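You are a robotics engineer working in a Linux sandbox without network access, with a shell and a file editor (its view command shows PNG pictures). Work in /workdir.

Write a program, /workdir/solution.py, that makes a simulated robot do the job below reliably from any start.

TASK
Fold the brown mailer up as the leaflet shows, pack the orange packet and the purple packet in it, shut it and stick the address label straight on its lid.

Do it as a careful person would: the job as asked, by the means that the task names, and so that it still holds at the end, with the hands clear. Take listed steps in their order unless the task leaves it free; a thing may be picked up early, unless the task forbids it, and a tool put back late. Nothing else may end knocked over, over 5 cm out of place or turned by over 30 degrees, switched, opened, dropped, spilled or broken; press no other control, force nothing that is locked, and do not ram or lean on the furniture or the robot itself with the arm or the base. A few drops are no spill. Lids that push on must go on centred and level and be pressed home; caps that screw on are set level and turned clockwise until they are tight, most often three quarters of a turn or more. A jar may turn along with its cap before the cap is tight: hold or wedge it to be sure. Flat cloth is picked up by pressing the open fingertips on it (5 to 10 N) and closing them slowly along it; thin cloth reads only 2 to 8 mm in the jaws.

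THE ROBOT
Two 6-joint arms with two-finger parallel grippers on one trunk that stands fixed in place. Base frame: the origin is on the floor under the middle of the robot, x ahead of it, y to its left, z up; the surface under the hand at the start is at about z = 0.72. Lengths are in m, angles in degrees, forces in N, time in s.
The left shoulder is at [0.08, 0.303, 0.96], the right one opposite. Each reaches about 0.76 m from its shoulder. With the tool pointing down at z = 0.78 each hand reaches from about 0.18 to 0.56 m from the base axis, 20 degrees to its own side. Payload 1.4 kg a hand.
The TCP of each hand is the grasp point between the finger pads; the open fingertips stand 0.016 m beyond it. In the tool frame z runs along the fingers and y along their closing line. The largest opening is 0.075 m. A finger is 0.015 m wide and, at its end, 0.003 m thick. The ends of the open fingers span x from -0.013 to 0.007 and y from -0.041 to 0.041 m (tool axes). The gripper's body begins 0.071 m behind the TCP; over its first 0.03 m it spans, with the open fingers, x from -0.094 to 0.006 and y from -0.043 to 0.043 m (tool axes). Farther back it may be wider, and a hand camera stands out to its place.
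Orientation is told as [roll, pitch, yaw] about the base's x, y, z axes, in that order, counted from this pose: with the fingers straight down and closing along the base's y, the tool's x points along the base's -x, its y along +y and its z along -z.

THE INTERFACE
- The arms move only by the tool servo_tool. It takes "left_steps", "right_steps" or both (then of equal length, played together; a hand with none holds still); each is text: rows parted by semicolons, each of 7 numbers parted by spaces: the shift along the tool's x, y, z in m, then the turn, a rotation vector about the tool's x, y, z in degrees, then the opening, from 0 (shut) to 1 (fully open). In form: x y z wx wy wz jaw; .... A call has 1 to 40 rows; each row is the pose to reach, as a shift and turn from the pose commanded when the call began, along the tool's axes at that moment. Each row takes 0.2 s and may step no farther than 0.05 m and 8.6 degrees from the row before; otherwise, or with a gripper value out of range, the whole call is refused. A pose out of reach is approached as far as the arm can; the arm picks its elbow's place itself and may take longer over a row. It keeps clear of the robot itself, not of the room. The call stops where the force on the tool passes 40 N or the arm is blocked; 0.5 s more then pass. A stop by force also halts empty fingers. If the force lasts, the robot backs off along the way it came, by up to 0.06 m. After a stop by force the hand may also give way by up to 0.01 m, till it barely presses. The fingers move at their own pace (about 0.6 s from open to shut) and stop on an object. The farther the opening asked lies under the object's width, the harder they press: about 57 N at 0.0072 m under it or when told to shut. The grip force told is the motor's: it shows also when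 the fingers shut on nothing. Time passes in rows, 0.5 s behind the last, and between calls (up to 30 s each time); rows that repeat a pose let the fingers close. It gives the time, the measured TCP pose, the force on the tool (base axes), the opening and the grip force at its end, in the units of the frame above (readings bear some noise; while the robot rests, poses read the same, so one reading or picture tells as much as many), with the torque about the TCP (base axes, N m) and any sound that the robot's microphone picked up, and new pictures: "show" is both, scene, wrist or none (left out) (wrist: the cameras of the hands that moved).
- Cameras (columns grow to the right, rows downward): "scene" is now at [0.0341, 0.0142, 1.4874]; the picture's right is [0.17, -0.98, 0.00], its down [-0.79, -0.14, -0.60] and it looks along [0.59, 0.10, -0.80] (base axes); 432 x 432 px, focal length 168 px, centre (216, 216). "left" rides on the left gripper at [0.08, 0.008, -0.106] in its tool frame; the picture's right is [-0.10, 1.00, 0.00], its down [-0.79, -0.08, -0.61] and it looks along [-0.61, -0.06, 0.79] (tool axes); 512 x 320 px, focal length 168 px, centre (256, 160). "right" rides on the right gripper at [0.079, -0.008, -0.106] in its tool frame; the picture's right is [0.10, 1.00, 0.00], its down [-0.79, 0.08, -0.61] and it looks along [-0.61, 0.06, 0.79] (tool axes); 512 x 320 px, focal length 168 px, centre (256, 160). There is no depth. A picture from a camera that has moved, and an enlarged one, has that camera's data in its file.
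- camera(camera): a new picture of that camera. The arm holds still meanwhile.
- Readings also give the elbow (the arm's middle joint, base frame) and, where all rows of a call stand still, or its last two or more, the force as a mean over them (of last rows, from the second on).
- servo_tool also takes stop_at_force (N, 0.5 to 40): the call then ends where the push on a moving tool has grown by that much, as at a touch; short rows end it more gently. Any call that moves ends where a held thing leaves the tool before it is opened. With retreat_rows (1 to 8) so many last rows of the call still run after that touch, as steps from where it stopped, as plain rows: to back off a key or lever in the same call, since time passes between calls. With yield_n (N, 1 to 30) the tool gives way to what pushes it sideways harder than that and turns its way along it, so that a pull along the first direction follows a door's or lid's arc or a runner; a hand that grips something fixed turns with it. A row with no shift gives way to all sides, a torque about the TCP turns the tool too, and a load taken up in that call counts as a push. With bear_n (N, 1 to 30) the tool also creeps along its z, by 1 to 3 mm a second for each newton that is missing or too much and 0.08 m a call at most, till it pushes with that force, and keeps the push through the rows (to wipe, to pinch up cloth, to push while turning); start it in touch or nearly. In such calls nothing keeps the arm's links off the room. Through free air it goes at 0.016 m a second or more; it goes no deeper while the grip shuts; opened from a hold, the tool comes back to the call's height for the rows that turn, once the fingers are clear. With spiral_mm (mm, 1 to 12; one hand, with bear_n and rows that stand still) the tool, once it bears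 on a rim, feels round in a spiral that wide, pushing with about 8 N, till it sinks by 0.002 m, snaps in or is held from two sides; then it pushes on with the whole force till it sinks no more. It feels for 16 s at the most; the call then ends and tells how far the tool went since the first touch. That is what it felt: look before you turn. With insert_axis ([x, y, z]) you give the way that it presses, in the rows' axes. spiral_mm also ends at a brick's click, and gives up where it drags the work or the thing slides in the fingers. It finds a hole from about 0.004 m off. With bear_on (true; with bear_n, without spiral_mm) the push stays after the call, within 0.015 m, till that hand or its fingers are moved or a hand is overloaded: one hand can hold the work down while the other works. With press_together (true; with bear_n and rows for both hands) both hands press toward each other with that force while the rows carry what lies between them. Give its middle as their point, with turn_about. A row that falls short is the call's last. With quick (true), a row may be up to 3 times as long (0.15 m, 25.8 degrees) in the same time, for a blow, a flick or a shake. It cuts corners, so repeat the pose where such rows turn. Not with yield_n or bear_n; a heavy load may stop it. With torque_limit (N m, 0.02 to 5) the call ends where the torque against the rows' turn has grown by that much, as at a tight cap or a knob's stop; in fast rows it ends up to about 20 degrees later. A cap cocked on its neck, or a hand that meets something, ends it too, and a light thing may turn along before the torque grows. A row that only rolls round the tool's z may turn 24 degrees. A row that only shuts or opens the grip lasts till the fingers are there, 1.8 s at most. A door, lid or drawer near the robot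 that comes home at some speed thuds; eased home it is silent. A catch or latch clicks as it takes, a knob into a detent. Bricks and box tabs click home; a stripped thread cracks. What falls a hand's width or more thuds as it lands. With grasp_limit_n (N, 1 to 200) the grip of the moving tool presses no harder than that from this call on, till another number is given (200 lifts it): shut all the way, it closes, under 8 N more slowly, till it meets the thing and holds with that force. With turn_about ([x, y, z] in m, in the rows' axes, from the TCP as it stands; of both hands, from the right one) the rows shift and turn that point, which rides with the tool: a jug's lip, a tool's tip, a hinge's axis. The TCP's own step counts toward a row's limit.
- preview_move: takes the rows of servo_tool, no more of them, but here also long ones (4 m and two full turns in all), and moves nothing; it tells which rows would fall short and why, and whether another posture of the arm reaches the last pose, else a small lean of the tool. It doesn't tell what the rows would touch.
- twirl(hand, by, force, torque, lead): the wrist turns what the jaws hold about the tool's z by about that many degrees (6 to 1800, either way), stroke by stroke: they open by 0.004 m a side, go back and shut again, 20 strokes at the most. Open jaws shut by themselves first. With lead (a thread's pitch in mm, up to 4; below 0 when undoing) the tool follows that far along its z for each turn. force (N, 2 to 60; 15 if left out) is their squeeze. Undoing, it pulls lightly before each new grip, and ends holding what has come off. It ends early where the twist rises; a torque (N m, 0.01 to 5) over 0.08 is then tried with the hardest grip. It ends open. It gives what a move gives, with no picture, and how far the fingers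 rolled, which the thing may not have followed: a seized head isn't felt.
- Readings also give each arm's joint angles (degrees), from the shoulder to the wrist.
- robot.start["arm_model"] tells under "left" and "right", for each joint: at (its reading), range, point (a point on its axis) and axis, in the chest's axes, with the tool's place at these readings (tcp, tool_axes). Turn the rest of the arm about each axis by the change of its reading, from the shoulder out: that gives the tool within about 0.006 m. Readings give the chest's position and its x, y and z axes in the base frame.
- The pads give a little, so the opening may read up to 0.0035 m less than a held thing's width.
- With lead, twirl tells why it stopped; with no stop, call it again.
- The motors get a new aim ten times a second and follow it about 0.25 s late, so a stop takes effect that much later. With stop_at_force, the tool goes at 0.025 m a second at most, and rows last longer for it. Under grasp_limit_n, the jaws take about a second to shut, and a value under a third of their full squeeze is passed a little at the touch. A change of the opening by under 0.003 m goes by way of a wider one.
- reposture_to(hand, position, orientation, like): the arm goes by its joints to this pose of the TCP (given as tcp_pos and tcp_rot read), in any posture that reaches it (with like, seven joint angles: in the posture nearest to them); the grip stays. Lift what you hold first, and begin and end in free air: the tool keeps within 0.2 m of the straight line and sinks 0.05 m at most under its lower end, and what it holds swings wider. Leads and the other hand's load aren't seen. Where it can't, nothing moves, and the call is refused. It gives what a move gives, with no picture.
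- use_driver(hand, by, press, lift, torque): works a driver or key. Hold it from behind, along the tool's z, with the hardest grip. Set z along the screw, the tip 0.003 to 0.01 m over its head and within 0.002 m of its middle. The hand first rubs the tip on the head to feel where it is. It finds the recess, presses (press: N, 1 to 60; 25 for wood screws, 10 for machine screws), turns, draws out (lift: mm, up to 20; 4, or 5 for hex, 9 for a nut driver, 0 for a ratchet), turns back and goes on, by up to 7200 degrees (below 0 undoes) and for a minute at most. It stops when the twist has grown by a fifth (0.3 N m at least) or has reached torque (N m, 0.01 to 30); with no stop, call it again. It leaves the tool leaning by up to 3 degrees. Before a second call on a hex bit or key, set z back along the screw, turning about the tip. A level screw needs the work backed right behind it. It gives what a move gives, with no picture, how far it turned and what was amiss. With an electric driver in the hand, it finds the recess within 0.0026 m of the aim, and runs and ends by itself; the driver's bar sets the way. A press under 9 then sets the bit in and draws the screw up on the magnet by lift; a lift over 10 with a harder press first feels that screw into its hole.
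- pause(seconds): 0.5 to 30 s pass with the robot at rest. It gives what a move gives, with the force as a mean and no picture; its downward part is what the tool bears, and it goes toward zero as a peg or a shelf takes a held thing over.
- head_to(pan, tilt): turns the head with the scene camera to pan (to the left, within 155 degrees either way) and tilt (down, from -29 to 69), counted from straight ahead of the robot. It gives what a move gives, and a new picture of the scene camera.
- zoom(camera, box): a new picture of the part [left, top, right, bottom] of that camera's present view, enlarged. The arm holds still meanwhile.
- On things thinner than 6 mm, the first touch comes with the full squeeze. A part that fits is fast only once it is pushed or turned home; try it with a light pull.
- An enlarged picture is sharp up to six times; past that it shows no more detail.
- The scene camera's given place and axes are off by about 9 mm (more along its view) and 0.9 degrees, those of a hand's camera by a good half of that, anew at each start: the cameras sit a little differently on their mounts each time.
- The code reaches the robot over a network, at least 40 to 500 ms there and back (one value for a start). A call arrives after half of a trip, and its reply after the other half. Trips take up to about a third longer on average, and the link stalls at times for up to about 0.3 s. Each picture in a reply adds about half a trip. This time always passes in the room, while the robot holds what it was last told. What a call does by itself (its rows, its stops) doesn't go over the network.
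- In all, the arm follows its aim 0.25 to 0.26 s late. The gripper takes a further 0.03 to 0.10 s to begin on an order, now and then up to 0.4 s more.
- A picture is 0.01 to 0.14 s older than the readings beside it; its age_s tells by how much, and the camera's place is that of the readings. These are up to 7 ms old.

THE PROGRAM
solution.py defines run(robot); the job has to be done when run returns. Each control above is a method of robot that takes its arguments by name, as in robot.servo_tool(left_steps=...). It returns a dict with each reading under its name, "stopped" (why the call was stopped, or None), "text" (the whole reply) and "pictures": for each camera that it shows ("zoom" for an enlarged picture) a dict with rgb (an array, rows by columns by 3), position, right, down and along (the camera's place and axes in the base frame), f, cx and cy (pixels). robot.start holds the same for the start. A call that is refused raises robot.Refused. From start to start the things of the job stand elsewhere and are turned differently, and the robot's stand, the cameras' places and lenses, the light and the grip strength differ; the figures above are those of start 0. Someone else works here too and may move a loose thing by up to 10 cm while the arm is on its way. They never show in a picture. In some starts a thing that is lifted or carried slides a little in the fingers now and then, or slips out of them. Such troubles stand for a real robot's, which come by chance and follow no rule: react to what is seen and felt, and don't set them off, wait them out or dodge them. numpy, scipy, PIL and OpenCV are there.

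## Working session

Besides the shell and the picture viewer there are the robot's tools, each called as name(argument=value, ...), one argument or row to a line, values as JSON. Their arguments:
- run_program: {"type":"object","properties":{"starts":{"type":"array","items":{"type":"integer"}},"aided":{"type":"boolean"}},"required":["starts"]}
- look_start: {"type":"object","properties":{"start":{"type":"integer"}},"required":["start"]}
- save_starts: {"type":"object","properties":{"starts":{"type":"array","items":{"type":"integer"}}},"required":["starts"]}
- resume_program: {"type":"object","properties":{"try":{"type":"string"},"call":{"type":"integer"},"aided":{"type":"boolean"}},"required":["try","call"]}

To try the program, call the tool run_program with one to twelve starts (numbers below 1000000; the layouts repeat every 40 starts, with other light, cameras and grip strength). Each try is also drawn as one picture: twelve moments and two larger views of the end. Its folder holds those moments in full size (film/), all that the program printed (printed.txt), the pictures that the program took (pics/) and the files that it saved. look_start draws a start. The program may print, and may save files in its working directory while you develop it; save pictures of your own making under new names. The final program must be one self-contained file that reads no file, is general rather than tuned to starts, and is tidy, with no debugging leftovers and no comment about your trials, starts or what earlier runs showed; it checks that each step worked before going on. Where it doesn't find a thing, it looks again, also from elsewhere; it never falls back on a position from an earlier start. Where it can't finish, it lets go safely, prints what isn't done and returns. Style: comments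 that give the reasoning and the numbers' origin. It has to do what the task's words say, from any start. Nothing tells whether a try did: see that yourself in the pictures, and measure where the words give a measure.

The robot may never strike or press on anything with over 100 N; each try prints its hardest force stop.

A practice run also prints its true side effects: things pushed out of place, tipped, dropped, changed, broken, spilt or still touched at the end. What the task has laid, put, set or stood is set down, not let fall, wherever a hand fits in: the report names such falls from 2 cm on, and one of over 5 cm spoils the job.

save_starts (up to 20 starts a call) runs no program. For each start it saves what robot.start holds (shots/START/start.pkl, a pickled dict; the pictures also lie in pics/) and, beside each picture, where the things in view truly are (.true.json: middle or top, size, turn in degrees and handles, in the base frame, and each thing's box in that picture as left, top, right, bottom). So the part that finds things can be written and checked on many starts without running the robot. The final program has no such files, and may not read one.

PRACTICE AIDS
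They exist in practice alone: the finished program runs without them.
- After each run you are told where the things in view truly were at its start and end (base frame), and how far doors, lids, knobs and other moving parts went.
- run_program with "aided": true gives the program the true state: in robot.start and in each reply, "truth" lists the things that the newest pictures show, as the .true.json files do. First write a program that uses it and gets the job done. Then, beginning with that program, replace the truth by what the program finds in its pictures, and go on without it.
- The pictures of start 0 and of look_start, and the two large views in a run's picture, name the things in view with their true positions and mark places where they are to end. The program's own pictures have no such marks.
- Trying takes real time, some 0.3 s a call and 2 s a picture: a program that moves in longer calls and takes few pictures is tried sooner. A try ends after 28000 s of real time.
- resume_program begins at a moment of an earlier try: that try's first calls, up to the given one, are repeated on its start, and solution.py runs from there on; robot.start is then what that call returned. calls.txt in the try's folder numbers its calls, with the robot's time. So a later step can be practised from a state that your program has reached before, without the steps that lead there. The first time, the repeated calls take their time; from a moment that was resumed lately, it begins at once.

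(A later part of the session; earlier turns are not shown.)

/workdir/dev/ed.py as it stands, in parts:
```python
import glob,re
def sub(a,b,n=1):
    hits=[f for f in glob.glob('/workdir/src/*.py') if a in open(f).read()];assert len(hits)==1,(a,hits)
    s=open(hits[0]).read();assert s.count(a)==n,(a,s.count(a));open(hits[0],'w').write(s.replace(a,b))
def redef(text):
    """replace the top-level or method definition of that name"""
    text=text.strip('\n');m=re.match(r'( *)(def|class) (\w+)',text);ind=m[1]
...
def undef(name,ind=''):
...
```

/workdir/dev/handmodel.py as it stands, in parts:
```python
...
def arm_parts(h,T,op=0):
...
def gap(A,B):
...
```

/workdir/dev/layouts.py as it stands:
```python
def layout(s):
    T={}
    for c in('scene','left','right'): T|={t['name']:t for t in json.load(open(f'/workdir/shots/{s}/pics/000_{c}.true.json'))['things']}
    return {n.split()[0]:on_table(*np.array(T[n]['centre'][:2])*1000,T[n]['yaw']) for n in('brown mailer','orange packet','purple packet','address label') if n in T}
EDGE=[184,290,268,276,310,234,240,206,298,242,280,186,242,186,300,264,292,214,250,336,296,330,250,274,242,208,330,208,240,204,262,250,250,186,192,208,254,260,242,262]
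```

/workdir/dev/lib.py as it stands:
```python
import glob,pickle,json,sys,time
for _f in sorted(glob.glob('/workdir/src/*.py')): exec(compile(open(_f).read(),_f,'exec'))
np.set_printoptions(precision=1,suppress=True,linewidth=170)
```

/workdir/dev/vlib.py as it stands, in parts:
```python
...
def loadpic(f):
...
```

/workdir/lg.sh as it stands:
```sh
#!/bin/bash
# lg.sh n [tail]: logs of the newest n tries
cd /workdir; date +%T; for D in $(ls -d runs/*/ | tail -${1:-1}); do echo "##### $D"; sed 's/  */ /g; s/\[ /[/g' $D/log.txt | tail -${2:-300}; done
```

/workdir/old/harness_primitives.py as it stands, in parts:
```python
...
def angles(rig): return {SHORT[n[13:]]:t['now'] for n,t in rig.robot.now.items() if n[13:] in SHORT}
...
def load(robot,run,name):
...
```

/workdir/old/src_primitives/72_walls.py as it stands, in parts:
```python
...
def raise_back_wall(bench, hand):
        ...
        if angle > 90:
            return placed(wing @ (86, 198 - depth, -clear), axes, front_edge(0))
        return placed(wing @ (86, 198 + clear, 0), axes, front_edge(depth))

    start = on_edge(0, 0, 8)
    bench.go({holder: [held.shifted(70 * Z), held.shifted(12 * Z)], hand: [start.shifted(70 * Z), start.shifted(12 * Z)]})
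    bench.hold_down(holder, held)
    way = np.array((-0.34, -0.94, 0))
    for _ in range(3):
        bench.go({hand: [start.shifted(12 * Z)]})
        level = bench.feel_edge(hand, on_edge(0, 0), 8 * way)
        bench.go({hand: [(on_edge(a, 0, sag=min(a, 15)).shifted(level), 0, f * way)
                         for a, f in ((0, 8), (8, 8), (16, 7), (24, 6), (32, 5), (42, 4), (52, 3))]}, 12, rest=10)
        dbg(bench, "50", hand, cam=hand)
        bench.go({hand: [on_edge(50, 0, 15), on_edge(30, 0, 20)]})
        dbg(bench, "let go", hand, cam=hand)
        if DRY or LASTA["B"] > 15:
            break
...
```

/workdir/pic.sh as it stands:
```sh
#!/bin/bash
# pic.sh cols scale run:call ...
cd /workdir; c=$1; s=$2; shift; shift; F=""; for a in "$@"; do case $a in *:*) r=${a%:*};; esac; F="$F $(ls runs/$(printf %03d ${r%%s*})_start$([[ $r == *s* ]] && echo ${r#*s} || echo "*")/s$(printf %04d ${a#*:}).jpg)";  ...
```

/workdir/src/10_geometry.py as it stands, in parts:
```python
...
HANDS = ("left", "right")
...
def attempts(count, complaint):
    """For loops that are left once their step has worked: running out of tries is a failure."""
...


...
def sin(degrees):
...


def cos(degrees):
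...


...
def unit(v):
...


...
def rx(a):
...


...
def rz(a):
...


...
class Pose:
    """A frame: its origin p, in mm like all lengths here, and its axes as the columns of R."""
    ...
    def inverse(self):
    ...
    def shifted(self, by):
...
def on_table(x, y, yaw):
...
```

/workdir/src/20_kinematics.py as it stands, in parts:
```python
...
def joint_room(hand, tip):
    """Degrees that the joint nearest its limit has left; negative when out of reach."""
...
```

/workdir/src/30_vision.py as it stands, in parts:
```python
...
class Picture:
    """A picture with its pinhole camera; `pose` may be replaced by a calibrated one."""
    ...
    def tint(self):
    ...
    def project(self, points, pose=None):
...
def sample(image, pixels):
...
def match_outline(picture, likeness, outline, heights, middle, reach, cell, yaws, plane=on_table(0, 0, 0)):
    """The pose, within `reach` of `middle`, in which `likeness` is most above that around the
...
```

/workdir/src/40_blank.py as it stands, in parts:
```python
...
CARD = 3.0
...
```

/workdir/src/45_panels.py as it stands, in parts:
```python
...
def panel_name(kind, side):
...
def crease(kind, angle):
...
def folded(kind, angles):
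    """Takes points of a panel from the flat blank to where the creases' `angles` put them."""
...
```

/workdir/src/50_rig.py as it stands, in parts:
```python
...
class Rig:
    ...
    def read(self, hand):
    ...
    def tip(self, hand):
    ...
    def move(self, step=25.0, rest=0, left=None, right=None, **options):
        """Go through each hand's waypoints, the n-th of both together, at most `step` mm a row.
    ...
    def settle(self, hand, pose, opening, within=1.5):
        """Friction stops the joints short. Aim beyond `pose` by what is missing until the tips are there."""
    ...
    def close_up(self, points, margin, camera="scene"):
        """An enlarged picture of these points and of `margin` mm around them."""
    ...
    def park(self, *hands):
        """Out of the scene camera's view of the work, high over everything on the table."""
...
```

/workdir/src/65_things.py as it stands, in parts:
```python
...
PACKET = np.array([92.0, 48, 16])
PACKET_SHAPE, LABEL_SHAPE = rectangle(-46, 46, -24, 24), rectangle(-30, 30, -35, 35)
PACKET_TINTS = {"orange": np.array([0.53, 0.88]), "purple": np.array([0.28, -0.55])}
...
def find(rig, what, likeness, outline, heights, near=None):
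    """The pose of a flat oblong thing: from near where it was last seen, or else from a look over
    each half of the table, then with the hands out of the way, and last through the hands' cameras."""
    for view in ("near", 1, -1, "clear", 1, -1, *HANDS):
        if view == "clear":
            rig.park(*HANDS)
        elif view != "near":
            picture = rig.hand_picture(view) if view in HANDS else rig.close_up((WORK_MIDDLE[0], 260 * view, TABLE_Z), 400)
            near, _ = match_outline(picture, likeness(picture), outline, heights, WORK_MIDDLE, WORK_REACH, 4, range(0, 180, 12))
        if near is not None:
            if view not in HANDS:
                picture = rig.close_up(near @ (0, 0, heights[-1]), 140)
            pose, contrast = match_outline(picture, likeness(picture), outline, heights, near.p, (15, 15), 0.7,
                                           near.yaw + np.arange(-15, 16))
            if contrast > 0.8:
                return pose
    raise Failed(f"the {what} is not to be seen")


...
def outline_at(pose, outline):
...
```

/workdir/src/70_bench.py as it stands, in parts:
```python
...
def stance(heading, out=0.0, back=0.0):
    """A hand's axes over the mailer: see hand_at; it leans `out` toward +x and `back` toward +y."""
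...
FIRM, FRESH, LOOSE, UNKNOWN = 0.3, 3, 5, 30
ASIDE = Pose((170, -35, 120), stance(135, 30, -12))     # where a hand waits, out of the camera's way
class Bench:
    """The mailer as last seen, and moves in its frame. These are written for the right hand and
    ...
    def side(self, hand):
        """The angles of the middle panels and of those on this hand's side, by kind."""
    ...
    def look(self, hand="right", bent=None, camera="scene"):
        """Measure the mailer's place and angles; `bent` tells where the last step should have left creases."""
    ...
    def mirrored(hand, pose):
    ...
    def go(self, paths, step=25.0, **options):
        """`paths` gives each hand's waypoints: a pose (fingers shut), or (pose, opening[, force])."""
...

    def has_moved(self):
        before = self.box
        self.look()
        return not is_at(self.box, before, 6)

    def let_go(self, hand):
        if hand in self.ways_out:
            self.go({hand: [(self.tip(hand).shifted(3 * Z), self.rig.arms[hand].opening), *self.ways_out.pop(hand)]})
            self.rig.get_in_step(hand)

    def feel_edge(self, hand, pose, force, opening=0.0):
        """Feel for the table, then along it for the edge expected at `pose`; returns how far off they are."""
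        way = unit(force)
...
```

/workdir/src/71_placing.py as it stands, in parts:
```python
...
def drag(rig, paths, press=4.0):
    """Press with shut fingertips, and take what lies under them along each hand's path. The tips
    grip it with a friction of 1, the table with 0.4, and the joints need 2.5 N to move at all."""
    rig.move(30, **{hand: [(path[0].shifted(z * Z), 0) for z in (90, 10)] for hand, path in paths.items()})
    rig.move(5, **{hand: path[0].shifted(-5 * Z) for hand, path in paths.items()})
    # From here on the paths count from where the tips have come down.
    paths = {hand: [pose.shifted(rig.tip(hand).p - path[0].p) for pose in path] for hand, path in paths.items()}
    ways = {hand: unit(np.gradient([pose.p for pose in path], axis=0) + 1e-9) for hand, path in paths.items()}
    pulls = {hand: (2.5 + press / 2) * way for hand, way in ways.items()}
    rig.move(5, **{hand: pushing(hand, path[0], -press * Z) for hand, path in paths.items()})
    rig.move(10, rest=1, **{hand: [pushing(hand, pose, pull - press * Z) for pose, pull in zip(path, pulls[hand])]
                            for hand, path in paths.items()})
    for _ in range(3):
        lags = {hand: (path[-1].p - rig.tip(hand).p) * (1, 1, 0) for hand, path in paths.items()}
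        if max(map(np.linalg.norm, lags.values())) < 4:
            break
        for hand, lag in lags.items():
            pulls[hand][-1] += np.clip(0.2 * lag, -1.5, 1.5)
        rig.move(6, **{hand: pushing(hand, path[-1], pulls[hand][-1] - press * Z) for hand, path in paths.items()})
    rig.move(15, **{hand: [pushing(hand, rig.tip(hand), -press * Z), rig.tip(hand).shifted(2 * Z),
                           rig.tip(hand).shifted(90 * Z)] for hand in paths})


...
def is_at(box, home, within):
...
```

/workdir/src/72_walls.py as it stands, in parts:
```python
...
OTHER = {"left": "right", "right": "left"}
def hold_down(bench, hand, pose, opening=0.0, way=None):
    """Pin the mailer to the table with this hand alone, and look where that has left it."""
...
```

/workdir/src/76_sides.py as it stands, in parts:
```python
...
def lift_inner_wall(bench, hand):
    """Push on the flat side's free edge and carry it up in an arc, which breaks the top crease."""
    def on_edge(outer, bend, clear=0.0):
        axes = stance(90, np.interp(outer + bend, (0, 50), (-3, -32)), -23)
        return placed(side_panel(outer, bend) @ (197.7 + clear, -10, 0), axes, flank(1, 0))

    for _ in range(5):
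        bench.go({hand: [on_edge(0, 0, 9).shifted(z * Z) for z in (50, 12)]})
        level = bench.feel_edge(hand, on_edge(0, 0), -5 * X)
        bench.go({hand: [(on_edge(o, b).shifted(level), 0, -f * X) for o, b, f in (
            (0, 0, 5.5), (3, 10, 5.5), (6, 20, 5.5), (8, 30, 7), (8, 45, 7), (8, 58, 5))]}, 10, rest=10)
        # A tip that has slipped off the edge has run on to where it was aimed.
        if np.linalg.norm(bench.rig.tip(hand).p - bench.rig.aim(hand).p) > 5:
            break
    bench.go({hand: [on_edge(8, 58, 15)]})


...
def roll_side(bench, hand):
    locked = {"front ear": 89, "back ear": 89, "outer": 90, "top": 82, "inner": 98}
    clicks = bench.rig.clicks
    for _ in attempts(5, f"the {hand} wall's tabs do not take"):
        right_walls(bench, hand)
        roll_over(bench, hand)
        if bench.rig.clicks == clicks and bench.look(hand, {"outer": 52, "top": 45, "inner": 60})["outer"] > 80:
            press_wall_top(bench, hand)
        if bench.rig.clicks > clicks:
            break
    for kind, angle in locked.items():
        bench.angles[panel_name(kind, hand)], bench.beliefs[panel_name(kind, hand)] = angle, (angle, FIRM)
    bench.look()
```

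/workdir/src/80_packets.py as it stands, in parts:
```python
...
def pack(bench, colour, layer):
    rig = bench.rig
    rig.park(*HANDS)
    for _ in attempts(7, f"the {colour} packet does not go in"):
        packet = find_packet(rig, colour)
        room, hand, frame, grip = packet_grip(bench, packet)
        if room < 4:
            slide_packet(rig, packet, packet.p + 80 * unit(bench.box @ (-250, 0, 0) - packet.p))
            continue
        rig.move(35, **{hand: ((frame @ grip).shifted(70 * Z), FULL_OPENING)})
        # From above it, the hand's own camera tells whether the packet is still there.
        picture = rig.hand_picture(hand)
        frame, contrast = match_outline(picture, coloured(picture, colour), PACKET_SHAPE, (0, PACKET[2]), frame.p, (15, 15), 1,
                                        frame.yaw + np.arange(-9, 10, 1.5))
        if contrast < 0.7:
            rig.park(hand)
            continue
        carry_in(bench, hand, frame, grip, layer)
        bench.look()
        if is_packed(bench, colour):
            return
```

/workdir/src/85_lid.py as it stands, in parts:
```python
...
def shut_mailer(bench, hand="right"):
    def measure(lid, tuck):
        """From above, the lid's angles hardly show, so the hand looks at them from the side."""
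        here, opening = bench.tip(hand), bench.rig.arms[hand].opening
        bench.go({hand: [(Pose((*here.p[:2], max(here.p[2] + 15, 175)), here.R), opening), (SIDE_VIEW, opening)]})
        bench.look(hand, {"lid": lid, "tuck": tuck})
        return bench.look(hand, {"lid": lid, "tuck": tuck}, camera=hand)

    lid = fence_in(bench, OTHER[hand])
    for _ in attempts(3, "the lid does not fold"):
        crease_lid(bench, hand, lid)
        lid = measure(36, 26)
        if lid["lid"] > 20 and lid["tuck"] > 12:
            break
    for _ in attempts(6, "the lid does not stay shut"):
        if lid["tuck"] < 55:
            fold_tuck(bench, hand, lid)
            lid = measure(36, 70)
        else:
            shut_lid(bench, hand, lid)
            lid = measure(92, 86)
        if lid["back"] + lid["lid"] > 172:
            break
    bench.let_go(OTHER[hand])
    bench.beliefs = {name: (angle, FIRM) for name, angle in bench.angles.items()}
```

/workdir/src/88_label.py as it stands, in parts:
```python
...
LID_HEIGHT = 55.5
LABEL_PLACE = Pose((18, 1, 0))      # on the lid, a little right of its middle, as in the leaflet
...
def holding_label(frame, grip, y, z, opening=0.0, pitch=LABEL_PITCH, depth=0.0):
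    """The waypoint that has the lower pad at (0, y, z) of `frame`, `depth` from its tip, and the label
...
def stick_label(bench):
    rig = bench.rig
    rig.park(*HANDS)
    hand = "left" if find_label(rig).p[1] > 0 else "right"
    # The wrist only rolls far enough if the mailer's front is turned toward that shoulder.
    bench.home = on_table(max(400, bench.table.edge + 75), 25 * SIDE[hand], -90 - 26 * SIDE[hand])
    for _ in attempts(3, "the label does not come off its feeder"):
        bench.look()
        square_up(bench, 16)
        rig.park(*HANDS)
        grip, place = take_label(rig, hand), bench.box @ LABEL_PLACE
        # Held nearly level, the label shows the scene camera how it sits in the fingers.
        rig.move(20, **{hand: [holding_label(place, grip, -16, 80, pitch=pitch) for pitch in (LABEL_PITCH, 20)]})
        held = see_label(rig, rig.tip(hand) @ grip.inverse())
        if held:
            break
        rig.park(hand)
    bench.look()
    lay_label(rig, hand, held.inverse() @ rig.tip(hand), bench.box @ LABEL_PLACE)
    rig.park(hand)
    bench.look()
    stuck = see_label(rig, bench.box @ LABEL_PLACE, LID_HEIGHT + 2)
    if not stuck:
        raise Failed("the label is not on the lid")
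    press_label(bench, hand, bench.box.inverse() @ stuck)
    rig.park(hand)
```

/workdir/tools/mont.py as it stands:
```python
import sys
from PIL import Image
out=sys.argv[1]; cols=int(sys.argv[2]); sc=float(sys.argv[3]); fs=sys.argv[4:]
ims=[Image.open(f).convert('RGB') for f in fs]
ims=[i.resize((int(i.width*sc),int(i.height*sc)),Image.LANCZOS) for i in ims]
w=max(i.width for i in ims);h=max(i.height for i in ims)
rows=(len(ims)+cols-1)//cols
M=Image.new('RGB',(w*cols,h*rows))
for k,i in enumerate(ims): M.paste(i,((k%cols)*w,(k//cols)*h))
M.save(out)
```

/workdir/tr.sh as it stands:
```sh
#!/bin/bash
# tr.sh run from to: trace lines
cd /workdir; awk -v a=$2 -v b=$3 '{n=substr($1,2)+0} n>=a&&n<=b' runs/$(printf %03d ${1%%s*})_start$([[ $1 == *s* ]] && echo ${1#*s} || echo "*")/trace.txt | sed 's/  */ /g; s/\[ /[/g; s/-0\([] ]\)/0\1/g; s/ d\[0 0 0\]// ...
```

```bash
cd /workdir; ./lg.sh 3 | cut -c1-170
```

```text
23:45:00
##### runs/101_start1/
== 0 find the things call 0 t0 
#31 find orange packet [509 251] 54 c0.95 n2 d[-4 -7 0]
#33 find purple packet [603 192] 85 c0.95 n2 d[-8 -3 0]
== 1 lay the mailer ready call 34 t47 box [416 -29] -91
#45 lay_ready:17 mv[-2 -2 -1]
== 2 raise the front wall call 47 t70 box [380 -30] -93
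#54 raise_front_wall:6 mv[0 3 0] d[1 1 0] F=13.
#61 raise_front_wall:6 mv[-0 7 1] d[1 0 0] F=19.
#63 has_moved:2 d[1 0 0]
#66 hold_down:15
#76 raise_front_wall:11 mv[3 5 3] d[0 0 -1] F=85. Lfe=-8. Rfe=-8.
== 3 lift the back wall call 77 t142 box [396 -33] -88
#80 has_moved:2 d[0 0 -1]
#83 hold_down:15 d[0 0 -1]
#89 break_back_crease:8 B=6.
#95 break_back_crease:8 d[1 0 0] B=21.
== 4 raise the back wall call 97 t192 box [394 -33] -89
#99 has_moved:2 d[1 0 0]
#102 hold_down:15 d[1 0 0]
#108 raise_back_wall:9 d[0 0 -1] B=79
#117 raise_back_wall:14 mv[1 -6 -2] B=84
#127 raise_back_wall:14 Lbe=-12. Rbe=-12.
== 5 square the mailer up call 129 t294 box [386 -34] -91
== 6 turn the right ears in call 129 t294 box [386 -34] -91
#131 has_moved:2 B=89. Lbe=0/-13
#134 hold_down:15
#153 turn_ears:9 d[0 0 -1] F=78. B=77. Rfe=91. Rbe=85.
== 7 turn the left ears in call 153 t361 box [388 -36] -92
#156 has_moved:2 d[0 0 -1] Lbe=-11
#159 hold_down:15 d[0 0 -1]
#178 turn_ears:9 Lfe=92. Lbe=84.
== 8 raise the left wall call 178 t433 box [391 -34] -92
#195 raise_side:9 Lo=49 Lt=40
== 9 roll the left wall over call 195 t480 box [393 -33] -92
#203 right_walls:25 F=85. B=89.
 ! 212 roll_over:26 heard: click, click
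#215 roll_side:12 d[1 0 0] Lbe=89. Lo=90. Lt=82 Li=98.
== 10 raise the right wall call 215 t534 box [393 -30] -92
#218 has_moved:2 d[0 -1 0] Lt=82.
#221 hold_down:15 d[1 1 0]
#234 raise_side:9 mv[3 3 1] d[0 1 0] Ro=49 Rt=37 Ri=1/4
== 11 roll the right wall over call 234 t582 box [397 -34] -91
#238 right_walls:25
 ! 250 roll_over:26 heard: click, click
#253 roll_side:12 mv[4 1 0] Rbe=89. Ro=90. Rt=82 Ri=98.
== 12 square the tray up call 253 t633 box [398 -38] -91
#264 square_up:14 mv[-2 5 -1] d[1 0 0] Rt=82.
== 13 fold the right wing call 264 t653 box [397 7] -93
#266 has_moved:2 d[1 0 0]
#269 hold_down:15 d[1 0 0]
#277 fold_wing:5 Rw=95
== 14 fold the left wing call 278 t690 box [397 7] -93
#280 has_moved:2 Rw=95.
#283 hold_down:15
#291 fold_wing:5 d[1 0 0] Lw=93
== 15 pack the orange packet call 292 t726 box [398 7] -93
#297 match pack:12 [507 253] 54 c0.93
#306 pack:18 mv[-1 -3 1] d[0 1 -1] Lw=94.
== 16 pack the purple packet call 307 t764 box [394 8] -92
#321 find purple packet [533 209] 85 c0.95 n2 d[-2 -0 -1]
#323 match pack:12 [534 216] -94 c0.91
#332 pack:18 d[0 1 -1]
== 17 shut the lid call 333 t821 box [394 8] -92
#335 has_moved:2 d[0 1 -1]
#338 hold_down:15 d[0 1 -1]
#346 shut_mailer:11 mv[-2 3 -0] d[0 0 -1] Lid=55/34 Tk=48 Rw=101
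#347 shut_mailer:11 d[0 0 -1] MIS=0.022 Lid=34. Tk=36 Lw=98/93 Rw=94
#370 shut_mailer:17 mv[-1 2 4] d[1 1 0] B=97/88 Lid=20/35 Tk=179
#371 shut_mailer:17 d[1 1 0] MIS=0.022 B=90. Lid=34. Tk=70
#390 shut_mailer:20 mv[-2 -12 1] d[1 0 -1] F=113 Lid=69/94 Tk=-9
#391 shut_mailer:20 d[1 0 -1] F=87 Lid=116/94 Tk=86
== 18 stick the label on call 392 t956 box [387 12] -87
#397 find label [459 -373] 95 c0.94 n4 d[-1 -1 -1]
#398 stick_label:7 d[1 1 -1]
#408 square_up:14 mv[7 -0 1] d[0 0 -1]
#413 find label [459 -373] 95 c0.94 n4 d[-1 -1 -1]
 ! limit 419 stick_label:12 right 1 of 21
#420 match see_label:3 [430 -60] -86 c0.97 d[1 2 -1] tilt24
#421 stick_label:17 d[0 0 -1] Tk=86.
#434 stick_label:20 d[1 0 -1]
#435 match see_label:3 [426 -39] -59 c0.97 d[-0 -1 0] tilt3
== 19 END call 443 t1064 box [403 -31] -63
label [17.9 18.8] 3.0 {'name': 'address label', 'centre': [0.425, -0.033, 0.777], 'size': [0.06, 0.07, 0.0], 'yaw': -59.0, 'tilt': 3, 'foot_top_z': [0.775, 0.779]} {'Rfe'
##### runs/101_start2/
== 0 find the things call 0 t0 
#31 find orange packet [388 299] 27 c0.96 n2 d[-9 9 2]
#33 find purple packet [599 245] 7 c0.93 n2 d[12 -9 2]
== 1 lay the mailer ready call 34 t40 box [379 -32] 56
#45 lay_ready:17 d[-1 0 0]
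#58 lay_ready:17 mv[-3 1 -2] d[-1 -1 0]
#71 lay_ready:17 mv[-3 1 -1] d[0 -1 0]
#84 lay_ready:17 d[1 -1 0]
#97 lay_ready:17
#110 lay_ready:17 d[1 -1 -1]
#123 lay_ready:17 d[1 0 0]
== 2 raise the front wall call 125 t178 box [378 14] -93
#132 raise_front_wall:6 d[1 -1 0]
#139 raise_front_wall:6 d[1 -1 -1] F=15.
#146 raise_front_wall:6 mv[1 3 0] F=21.
#148 has_moved:2 d[1 0 0]
#151 hold_down:15 d[1 0 0]
#161 raise_front_wall:11 mv[4 6 4] d[1 0 0] F=86. Lfe=-13. Rfe=-13.
== 3 lift the back wall call 162 t252 box [387 8] -88
#165 has_moved:2 d[1 -1 0]
#168 hold_down:15 d[1 -1 0]
#174 break_back_crease:8 d[1 -1 0]
#180 break_back_crease:8 d[1 0 0] Lid=14
#186 break_back_crease:8 d[1 -1 0]
 ! 189 feel_edge:5 stopped in row 13 (left hand): the force on the tool passed its limit at 40 N 
#194 break_back_crease:8 mv[-2 -5 -3] d[1 -1 -1]
 ! 197 feel_edge:5 stopped in row 13 (left hand): the force on the tool passed its limit at 40 N 
#202 break_back_crease:8 mv[-6 -16 -5] d[1 0 0] Lid=20.
#208 break_back_crease:8 mv[-6 -11 -3] d[1 -1 -1]
#214 break_back_crease:8 mv[-5 -9 -2] d[1 -1 0]
EXC Failed('the back wall does not lift') ['break_back_crease:for _ in attempts(7, "the back wall does', 'attempts:raise Failed(complaint)']
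##### runs/101_start4/
== 0 find the things call 0 t0 
EXC Failed('the orange packet is not to be seen') ['survey:bench.packets = {colour: find_packet(rig', 'find_packet:return find(rig, colour + " packet", lam', 'find:raise 
```

```bash
cd /workdir; ./tr.sh 101s1 422 433; ./tr.sh 101s2 166 186; ./pic.sh 5 0.8 101s1:347 371 391 420 435 444 101s2:168 180 101s4:30 31; ls -la --time-style=full-iso runs/101_start*/log.txt | cut -c30-
```

```text
#422 lay_label:6 d[0 0 -1] |r [12 -23 134] e[1 0 -1] F[-1 0 -3]
#423 lay_label:8 d[0 0 -1] |r [12 -20 122] e[1 1 1] F[0 -1 3]
#424 lay_label:8 d[0 0 -1] |r [11 -21 121] e[1 1 1] F[0 1 2]
#425 lay_label:8 d[0 0 -1] |r [12 -21 108] e[1 0 1] F[0 0 2]
#426 lay_label:8 d[1 0 -1] |r [11 -20 107] e[0 1 1] F[1 -1 2]
#427 lay_label:8 d[1 0 -1] |r [12 -27 91] e[1 0 -1] F[-1 0 3]
#428 lay_label:8 d[1 0 -1] |r [12 -32 80] e[1 1 1] F[-2 1 3]
#429 lay_label:8 d[1 0 -1] |r [11 -34 79] e[1 0 1] F[1 0 2]
#430 lay_label:8 d[1 0 -1] |r [12 -36 73] e[1 1 2] F[0 0 3]
#431 lay_label:8 d[1 0 -1] |r [11 -37 71] e[0 0 1] F[0 -2 4]
#432 lay_label:9 d[1 0 -1] |r [12 -28 118] e[1 0 -2] F[2 4 -1] w24.3
#433 park:2 d[1 0 -1] |r [302 -335 230] e[-1 3 0] F[-3 -1 -3] w24.3
#166 break_back_crease:3 d[1 -1 0] |l [40 -13 12] e[0 -1 0] F[0 -1 2]
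#167 break_back_crease:3 d[1 -1 0] |l [42 -15 -1] e[-12 13 11] F[-1 -1 24]
#169 lift_back_wall:3 d[1 -1 0] |r [87 211 18] e[-1 0 3] F[5 -9 1]
#170 lift_back_wall:4 d[1 -1 0] |r [89 208 -1] e[-1 -1 4] F[0 -2 6]
#171 lift_back_wall:4 d[1 -1 0] |r [86 200 -4] e[-1 51 24] F[5 1 14]
#172 lift_back_wall:5 d[1 -1 0] |r [84 113 120] e[1 0 -2] F[0 1 -2]
#173 lift_back_wall:7 d[1 -1 0] |r [158 168 125] e[1 -1 -2] F[-2 8 -1]
#175 lift_back_wall:3 d[1 -1 0] Lid=4 |r [87 212 17] e[-1 1 2] F[2 -3 2]
#176 lift_back_wall:4 d[1 -1 0] |r [90 208 -1] e[0 -1 4] F[3 -11 8]
#177 lift_back_wall:4 d[1 0 0] Lid=3 |r [87 202 -4] e[1 53 25] F[5 2 11]
#178 lift_back_wall:5 d[1 0 0] Lid=15 |r [84 116 118] e[0 1 -3] F[0 2 -2]
#179 lift_back_wall:7 d[1 0 0] |r [157 168 124] e[0 -1 -2] F[-1 8 -1]
#181 lift_back_wall:3 d[1 0 0] |r [87 211 16] e[-1 0 1] F[4 -10 2]
#182 lift_back_wall:4 d[1 0 0] Lid=8 |r [89 213 0] e[-2 4 5] F[2 -6 6]
#183 lift_back_wall:4 d[2 1 1] |r [87 205 -4] e[0 56 24] F[5 7 9]
#184 lift_back_wall:5 d[2 1 1] Lid=17 |r [85 119 120] e[0 1 -2] F[-1 0 -3]
#185 lift_back_wall:7 d[2 1 1] |r [157 168 124] e[0 -2 -3] F[0 6 -1]
 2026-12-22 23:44:26.653009321 +0000 runs/101_start1/log.txt
 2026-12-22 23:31:13.606627555 +0000 runs/101_start2/log.txt
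 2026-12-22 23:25:09.791319899 +0000 runs/101_start4/log.txt
```

View /tmp/m.png

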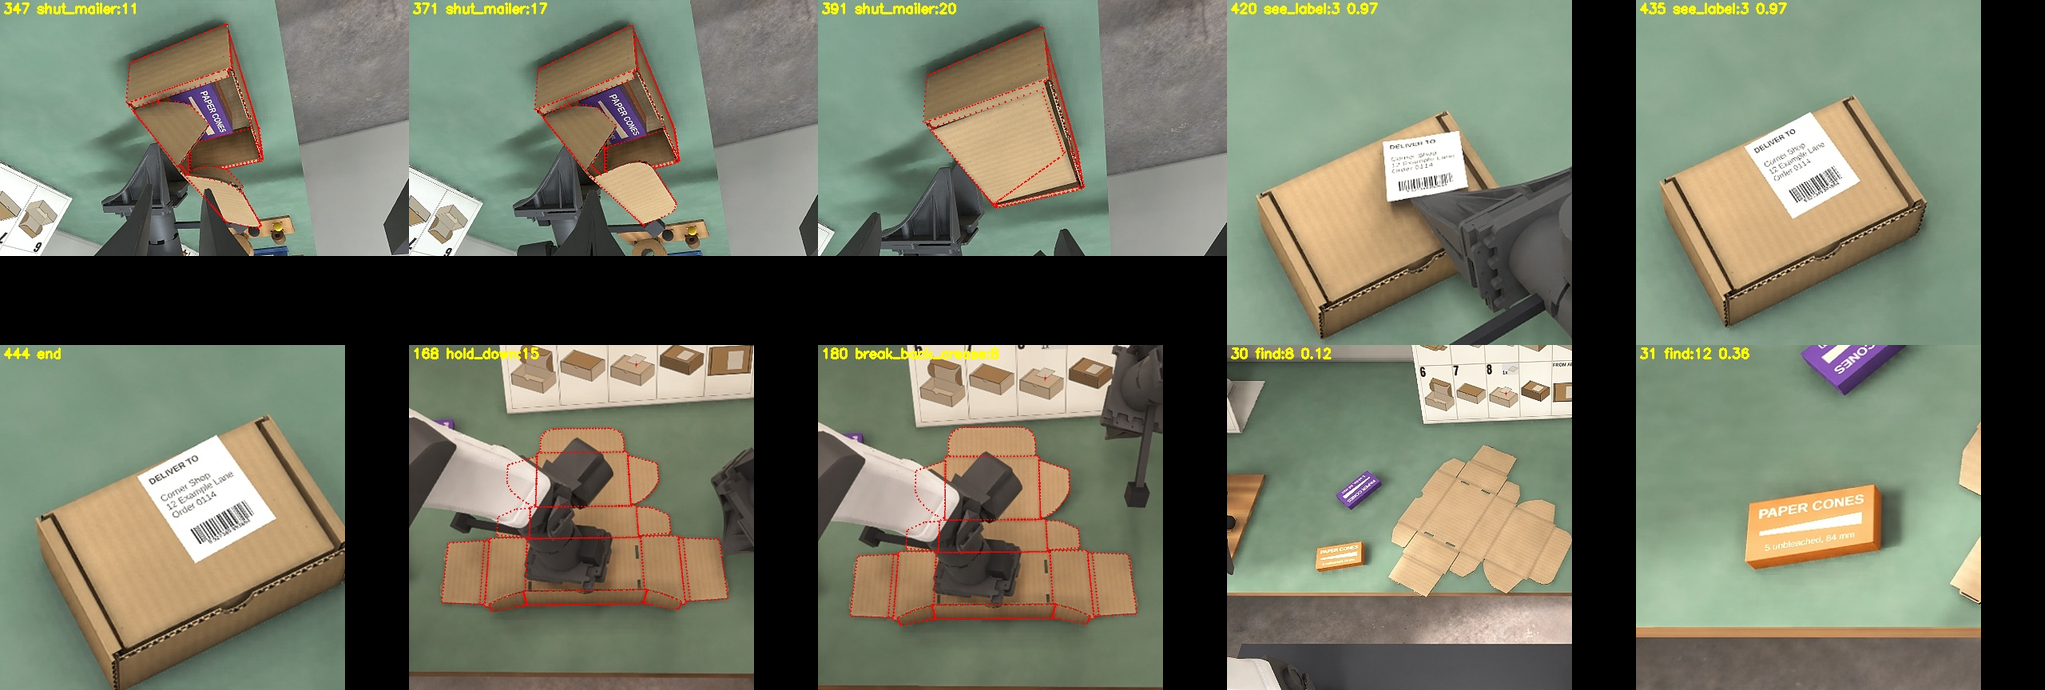

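```bash
cd /workdir; cat > /tmp/a.py <<'EOF'
exec(open('/workdir/dev/vlib.py').read());exec(open('/workdir/dev/layouts.py').read())
np.set_printoptions(precision=2)
for f,pts in(('101_start4/s0031',[(150,255),(290,235),(220,263),(255,40),(420,260),(100,300)]),('101_start1/s0031',[(216,216)])):
    P,T,B=loadpic(f'runs/{f}.pkl');print(f,[(str(P.tint[y,x]),str(P.smooth[y,x].round())) for x,y in pts])
for s in range(40):
    st=pickle.load(open(f'shots/{s}/start.pkl','rb'));P=Picture(st['pictures']['scene']);L=layout(s);o=''
    for k,z in(('orange',16),('brown',3),('purple',16)):
        if k in L:
            g=np.array([(x,y,z) for x in range(-45,46,3) for y in range(-25,26,3)])
            t=sample(P.tint,P.project(L[k]@g));w=PACKET_TINTS.get(k,PACKET_TINTS['orange']);o+=f' {np.percentile(t@w/(w@w),85):.2f}'
    print(s,o,end=' |')
EOF
python3 /tmp/a.py; ./tr.sh 101s2 85 122 | grep -v "park\|drag:3\|drag:[12][0-9] .* 9[0-9]\]" | head -24; ./tr.sh 101s1 415 419
```

```text
101_start4/s0031 [('[0.19 0.35]', '[254. 203. 133.]'), ('[0.22 0.38]', '[253. 198. 125.]'), ('[0.61 0.95]', '[198. 103.  35.]'), ('[ 0.42 -0.78]', '[140.  88. 185.]'), ('[0.02 0.14]', '[252. 240. 196.]'), ('[-0.19  0.11]', '[169. 199. 167.]')]
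101_start1/s0031 [('[0.01 0.08]', '[255. 249. 223.]')]
0  0.42 0.27 0.48 |1  0.53 0.26 0.52 |2  0.72 0.28 0.44 |3  0.78 0.26 0.92 |4  0.89 0.28 1.07 |5  0.50 0.31 0.18 |6  0.58 0.27 0.48 |7  0.68 0.28 0.27 |8  0.60 0.25 0.32 |9  0.57 0.25 0.40 |10  0.55 0.27 -0.23 |11  0.62 0.29 0.43 |12  0.66 0.28 0.44 |13  0.67 0.28 0.74 |14  0.61 0.27 0.82 |15  0.73 0.25 0.91 |16  0.51 0.26 0.58 |17  0.78 0.30 0.94 |18  0.61 0.27 0.82 |19  0.47 0.26 -0.23 |20  0.80 0.26 0.76 |21  0.70 0.32 0.33 |22  0.47 0.28 0.33 |23  0.43 0.27 0.51 |24  0.49 0.26 0.89 |25  0.16 0.27 0.76 |26  0.11 0.29 0.26 |27  0.79 0.28 0.05 |28  0.53 0.25 0.61 |29  0.82 0.29 1.03 |30  0.66 0.25 0.77 |31  0.77 0.28 1.05 |32  0.47 0.27 0.66 |33  0.47 0.27 0.04 |34  0.52 0.26 0.38 |35  0.62 0.28 0.64 |36  0.63 0.26 1.01 |37  0.65 0.26 0.89 |38  0.58 0.27 0.03 |39  0.67 0.26 0.90 |#88 drag:4 d[1 -1 0] |l [100 78 0] e[0 0 2] F[1 0 4] |r [165 0 -1] e[0 0 1] F[0 -4 5]
#89 drag:9 d[1 -1 0] |l [99 77 0] e[0 -1 3] F[-4 4 6] |r [164 0 -1] e[0 0 3] F[-1 3 8]
#90 drag:10 d[7 -16 8] |l [58 170 3] e[1 0 1] F[0 -1 4] |r [155 -8 -1] e[9 -5 2] F[2 -4 6]
#91 drag:18 d[7 -16 8] |l [60 168 2] e[-3 5 3] F[3 -4 3] |r [155 -8 -1] e[6 -9 3] F[2 -3 5]
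#92 drag:18 d[7 -16 8] |l [60 166 1] e[-8 10 4] F[2 -3 5] |r [155 -8 0] e[4 -12 3] F[1 -2 5]
#93 drag:18 d[8 -15 8] |l [63 163 1] e[-11 13 5] F[3 -3 4] |r [156 -7 0] e[3 -15 3] F[1 2 5]
#94 drag:19 d[8 -15 8] |l [63 162 88] e[0 -1 -3] F[1 -1 -3] |r [156 -7 88] e[0 0 -2] F[0 0 -4]
#101 drag:4 |l [166 -1 1] e[1 -1 3] F[1 -1 8] |r [164 0 0] e[-1 0 2] F[-1 0 2]
#102 drag:9 |l [165 -1 1] e[0 -1 2] F[-2 3 6] |r [163 0 -1] e[-1 -1 2] F[1 -5 5]
#103 drag:10 d[1 -31 5] |l [156 73 1] e[4 -10 2] F[3 -5 4] |r [164 20 0] e[4 -8 2] F[1 -4 5]
#104 drag:18 d[1 -31 5] |l [156 73 0] e[0 -3 2] F[-2 3 7] |r [165 20 0] e[2 0 3] F[0 3 5]
#105 drag:18 d[1 -31 5] |l [156 72 0] e[-3 4 2] F[-3 5 7] |r [165 19 0] e[-1 7 3] F[-1 2 6]
#106 drag:18 d[1 -31 5] |l [157 71 0] e[-6 10 3] F[-2 2 7] |r [165 17 0] e[-2 14 2] F[0 0 7]
#107 drag:19 d[1 -31 5] |l [157 70 88] e[0 0 -2] F[-1 0 -3] |r [166 18 88] e[0 0 -2] F[-1 1 -3]
#114 drag:4 d[1 -1 -1] |l [165 -1 0] e[0 -1 2] F[1 -2 7] |r [164 -1 -1] e[-1 -1 1] F[0 0 3]
#115 drag:9 d[1 -1 -1] |l [165 -1 0] e[0 -1 3] F[1 -2 8] |r [164 -1 -1] e[0 -1 3] F[1 -3 6]
#116 drag:10 d[-2 -1 4] |l [160 27 0] e[3 -12 2] F[2 -6 6] |r [165 -18 -1] e[-4 16 1] F[-1 7 7]
#117 drag:18 d[-2 -1 4] |l [160 27 0] e[0 -5 3] F[-3 3 6] |r [166 -18 -1] e[-2 10 2] F[-1 5 8]
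#118 drag:18 d[-2 -1 4] |l [160 26 0] e[-3 3 3] F[-3 5 9] |r [165 -17 -1] e[-1 6 2] F[0 3 6]
#119 drag:18 d[-2 -1 4] |l [160 25 0] e[-6 9 3] F[-2 4 9] |r [166 -15 -1] e[1 2 3] F[-2 5 7]
#120 drag:19 d[-2 -1 4] |l [160 24 88] e[0 -1 -2] F[0 1 -2] |r [167 -16 87] e[1 -1 -2] F[-1 1 -3]
#415 take_label:9 d[0 0 -1] |r [322 -120 76] e[-1 0 0] F[-3 -4 2] w36.1
#416 take_label:10 d[0 0 -1] |r [327 -111 91] e[-1 -1 -1] F[0 -1 -3] w36.1
#417 take_label:11 d[0 0 -1] |r [322 -123 80] e[-1 0 0] F[0 0 3]
#418 take_label:12 d[0 0 -1] |r [328 -108 160] e[0 1 0] F[-2 -1 -2]
#419 stick_label:12 d[0 0 -1] |r [18 -14 81] e[0 1 1] F[1 1 3]
```

```bash
cd /workdir; cp src/72_walls.py old/72_walls_edge_lift.py; python3 - <<'EOF'
exec(open('dev/ed.py').read())
sub("pulls = {hand: (2.5 + press / 2) * way for hand, way in ways.items()}","pulls = {hand: 2.0 * way for hand, way in ways.items()}")
sub("""    for _ in range(3):
        lags =""","""    for _ in range(5):
        lags =""")
sub("np.clip(0.2 * lag, -1.5, 1.5)","unit(lag) * np.clip(0.18 * np.linalg.norm(lag), 0, 2.5)")
redef('''
def coloured(picture, colour, full=0.45):
    """1 from the share `full` of the packet's tint on; print and glare can pale it that much."""
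    tint = PACKET_TINTS[colour]
    return np.clip(picture.tint @ tint / (tint @ tint) / full, 0, 1)
''')
sub("            if contrast > 0.8:","            if contrast > 0.62:")
sub("        if contrast < 0.7:","        if contrast < 0.6:")
redef('''
def is_packed(bench, colour, layer):
    """Whether the packet's top shows against the card, and well within the walls."""
    picture = bench.rig.close_up(bench.box.p, 110)
    packet, contrast = match_outline(picture, coloured(picture, colour, 1), PACKET_SHAPE, (CARD + (layer + 1) * PACKET[2],),
                                     (0, 0), (45, 35), 1.5, range(0, 180, 5), bench.box)
    return contrast > 0.17 and (abs(outline_at(bench.box.inverse() @ packet, PACKET_SHAPE)) < (78, 54)).all()
''')
sub("if is_packed(bench, colour):","if is_packed(bench, colour, layer):")
undef('lift_back_wall')
redef('''
def break_back_crease(bench, hand="right"):
    """No finger gets under the flat lid. So the back wall is pinned, and the floor is lifted
    by the front wall instead; once the floor is down again, the lid stands off the table."""
    def gripping(lift, depth=25):
        front = bench.angles["front"] - min(lift / 3, 18)
        wall = crease("back", lift).inverse() @ folded("front", {"front": front})
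        return Pose(wall @ (50, depth - 107.2, CARD / 2), wall.R @ rx(90) @ stance(180, 32, 0))

    for _ in attempts(3, "the back wall does not lift"):
        hold_down(bench, OTHER[hand], Pose((48, 76, CARD), stance(180, 32, -4)))
        bench.go({hand: [(gripping(0, depth), 36) for depth in (-25, 25)]})
        bench.go({hand: [gripping(0)]}, rest=3)
        bench.go({hand: [(gripping(a), 0, 3 * np.array((0, sin(a), cos(a)))) for a in range(9, 55, 9)]}, 12, rest=15)
        bench.go({hand: [gripping(a) for a in (42, 30)]}, 15)
        bench.let_go(OTHER[hand])
        bench.go({hand: [gripping(a) for a in (20, 10, 0)]}, 12)
        bench.go({hand: [(gripping(0, depth), 30) for depth in (25, 25, -25)] + [ASIDE]})
        if bench.look(hand, {"back": 28})["back"] > 14:
            break
''')
sub("""    def has_moved(self):
        before = self.box
        self.look()
        return not is_at(self.box, before, 6)
""","""    def has_moved(self):
        \"\"\"Measure the mailer's place alone.\"\"\"
        before, beliefs = self.box, self.beliefs
        self.beliefs = {name: (angle, FIRM) for name, angle in self.angles.items()}
        self.look()
        self.beliefs = beliefs
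        return not is_at(self.box, before, 6)

    def lock(self, hand, angles):
        for kind, angle in angles.items():
            self.angles[panel_name(kind, hand)], self.beliefs[panel_name(kind, hand)] = angle, (angle, FIRM)
""")
sub("""    locked = {"front ear": 89, "back ear": 89, "outer": 90, "top": 82, "inner": 98}
""","")
sub("""    for kind, angle in locked.items():
        bench.angles[panel_name(kind, hand)], bench.beliefs[panel_name(kind, hand)] = angle, (angle, FIRM)
""","""    bench.lock(hand, {"front ear": 89, "back ear": 89, "outer": 90, "top": 82, "inner": 98})
""")
sub("""        bench.look(hand, {"lid": lid, "tuck": tuck})
        return bench.look(hand, {"lid": lid, "tuck": tuck}, camera=hand)
""","""        bench.look(hand, {"lid": lid, "tuck": tuck}, camera=hand)
        bench.has_moved()
        return bench.side(hand)
""")
sub("""    bench.beliefs = {name: (angle, FIRM) for name, angle in bench.angles.items()}
""","""    for side in HANDS:
        bench.lock(side, {"front": 88, "back": 89, "lid": 92, "tuck": 86, "wing": 92})
""")
redef('''
def lay_label(bench, hand, grip):
    """The label hangs straight on from the pads, 56 mm of it. Its far edge is set on the lid first,
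    and the rest laid down from there. The other hand presses that end on, or the label would
    slide away as the fingers roll forward out from under it."""
    def holding(y, z, *more):
        return holding_label(bench.box @ LABEL_PLACE, grip, y, LID_HEIGHT + z, *more)

    rig, helper = bench.rig, OTHER[hand]
    far_end = Pose(bench.mirrored(helper, LABEL_PLACE).p + (0, 21, LID_HEIGHT), stance(180, 24, 4))
    rig.move(20, **{hand: holding(-4, 60)})
    for y, z in ((-4, 42), (-14, 27), (-19, 14), (-21, 7)):
        rig.settle(hand, *holding(y, z))
    bench.go({helper: [(far_end.shifted(by), 8) for by in ((100, 10, 60), (0, 0, 40), (0, 0, 12))]})
    bench.go({helper: [(far_end, 8), (far_end.shifted(-2 * Z), 8, -6 * Z)]}, 5, rest=3)
    rig.move(8, **{hand: [holding(-23, 5, opening, pitch) for pitch, opening in ((60, 10), (68, 20))]
                   + [holding(y, z, 20, 70) for y, z in ((-36, 6), (-52, 8), (-70, 50))]})
    bench.go({helper: [(far_end.shifted(by), 8) for by in ((0, 0, 5), (0, 0, 60))]}, 12)
''')
sub("lay_label(rig, hand, held.inverse() @ rig.tip(hand), bench.box @ LABEL_PLACE)\n    rig.park(hand)","lay_label(bench, hand, held.inverse() @ rig.tip(hand))\n    rig.park(*HANDS)")
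EOF
cat dev/handmodel.py | head -30; sed -n '/^def lay_label/,/^def press/p' old/src_primitives/88*.py
```

```text
# offline: point clouds of the hand for clearance checks
from scipy.spatial import cKDTree
def _box(lo,hi,s=11):
    g=np.stack(np.meshgrid(*[np.linspace(a,b,max(2,int((b-a)/s)+1)) for a,b in zip(lo,hi)]),-1).reshape(-1,3)
    return g[((g==lo)|(g==hi)).any(1)]
def _cyl(a,b,r):
    a=np.array(a,float);b=np.array(b,float);d=unit(b-a);u=unit(np.cross(d,(.3,.5,.81)));v=np.cross(d,u)
    return np.array([a+(b-a)*t+r*(u*cos(k)+v*sin(k)) for t in np.linspace(0,1,int(np.linalg.norm(b-a)/16)+2) for k in range(0,360,30)]+[a,b])
import functools
@functools.cache
def finger_pts(op):
    P=[]
    for z in np.linspace(0,-80,21):
        x1=np.interp(-z,[0,80],[6,8]);x0=np.interp(-z,[0,42,66,80],[-6,-50,-92,-92]);y0=op/2-z*.05;y1=op/2+np.interp(-z,[0,26,60,80],[3.3,8.6,25,30])
        for x in np.linspace(x0,x1,int((x1-x0)/12)+2):
            for y in(y0,y1,-y0,-y1):P.append((x,y,z))
    return np.array(P)
BODY=np.vstack([_box((-94,-43,-100),(6,43,-83)),_cyl((-44,0,-100),(-44,0,-205),30),_box((-94,-15,-122),(-70,15,-100))])
CAM=np.vstack([_box((74,-18,-148),(102,18,-120)),_cyl((-14,0,-137),(80,0,-137),5)])
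def arm_parts(h,T,op=0):
    q=inverse(h,T);b=arm_base(h);R=rz(q[0]);e=b+R@(20*X+ry(q[1])@(0,0,264));Rf=R@ry(q[1]+q[2]);w=e+Rf@(245,0,60);Rw=R@ry(q[1]+q[2]+q[3])
    return dict(finger=T@finger_pts(op),body=T@BODY,cam=T@CAM,fore=_cyl(e+Rf@(40,0,55),w,32),w4=Pose(w,Rw)@_cyl((0,-35,0),(0,35,0),30),w5=Pose(w,Rw)@_cyl((74,0,30),(74,0,88),30))
def gap(A,B):
    a,b=np.vstack(list(A.values())),np.vstack(list(B.values()));d,j=cKDTree(a).query(b,distance_upper_bound=70);i=d.argmin()
    if not np.isfinite(d[i]): return (70,)
    nm=lambda P,i:list(P)[np.searchsorted(np.cumsum([len(v) for v in P.values()]),i,'right')]
    return d[i],nm(A,j[i]),nm(B,i)
```

```bash
cd /workdir; python3 - <<'EOF'
exec(open('dev/ed.py').read())
sub("""    rig.move(8, **{hand: [holding(-23, 5, opening, pitch) for pitch, opening in ((60, 10), (68, 20))]
                   + [holding(y, z, 20, 70) for y, z in ((-36, 6), (-52, 8), (-70, 50))]})
    bench.go({helper: [(far_end.shifted(by), 8) for by in ((0, 0, 5), (0, 0, 60))]}, 12)
""","""    bench.go({helper: [(far_end.shifted(by), 8) for by in ((0, 0, 5), (0, 0, 40), (150, 10, 60))]}, 15)
    rig.move(8, **{hand: [holding(-23, 5, opening, pitch) for pitch, opening in ((60, 10), (75, 20), (88, 20))]
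                   + [holding(-42, 8, 24, 88), holding(-46, 50, 24, 80)]})
""")
EOF
cat > /tmp/a.py <<'EOF'
exec(open('/workdir/dev/lib.py').read());exec(open('/workdir/dev/handmodel.py').read())
for y0 in(-30,50,140):
  box=on_table(388,y0,-91);L=box@Bench.mirrored('left',Pose((48, 76, CARD), stance(180, 32, -4)))
  for lift in(0,27,54):
    wall = crease("back", lift).inverse() @ folded("front", {"front": 86-lift/3});R=box@Pose(wall @ (50, 25 - 107.2, CARD / 2), wall.R @ rx(90) @ stance(180, 32, 0))
    print(y0,lift,round(joint_room('right',R)),round(joint_room('left',L)),gap(arm_parts('left',L),arm_parts('right',R)),gap(arm_parts('left',L.shifted(85*Z)),arm_parts('right',R)))
box=on_table(400,-25,-64);g=Pose((0,-27,0),rx(-90)@rz(180));R=holding_label(box@LABEL_PLACE,g,-21,62)[0]
for z in(0,40):
  L=box@Bench.mirrored('left',Pose((-18,22,55+z),stance(180,24,4)));print(inverse('left',L),gap(arm_parts('left',L,8),arm_parts('right',R)))
EOF
python3 /tmp/a.py | sed 's/np.float64//g; s/\.[0-9]*)/)/g'
```

```text
-30 0 42 61 ((59), 'body', 'body') ((64), 'body', 'w5')
-30 27 49 61 ((45), 'body', 'finger') ((22), 'finger', 'body')
-30 54 9 61 ((49), 'body', 'finger') ((15), 'finger', 'finger')
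50 0 53 51 ((59), 'body', 'body') ((63), 'body', 'w5')
50 27 52 51 ((45), 'body', 'finger') ((22), 'finger', 'body')
50 54 9 51 ((49), 'body', 'finger') ((15), 'finger', 'finger')
140 0 72 37 ((59), 'body', 'body') ((63), 'body', 'w5')
140 27 50 37 ((45), 'body', 'finger') ((22), 'finger', 'body')
140 54 -4 37 ((49), 'body', 'finger') ((15), 'finger', 'finger')
[-39.   47.9  -8.5  30.2 -13.5  22.5] ((30), 'body', 'body')
[-39.   44.3 -11.9  37.1 -13.5  22.5] ((39), 'body', 'body')
```

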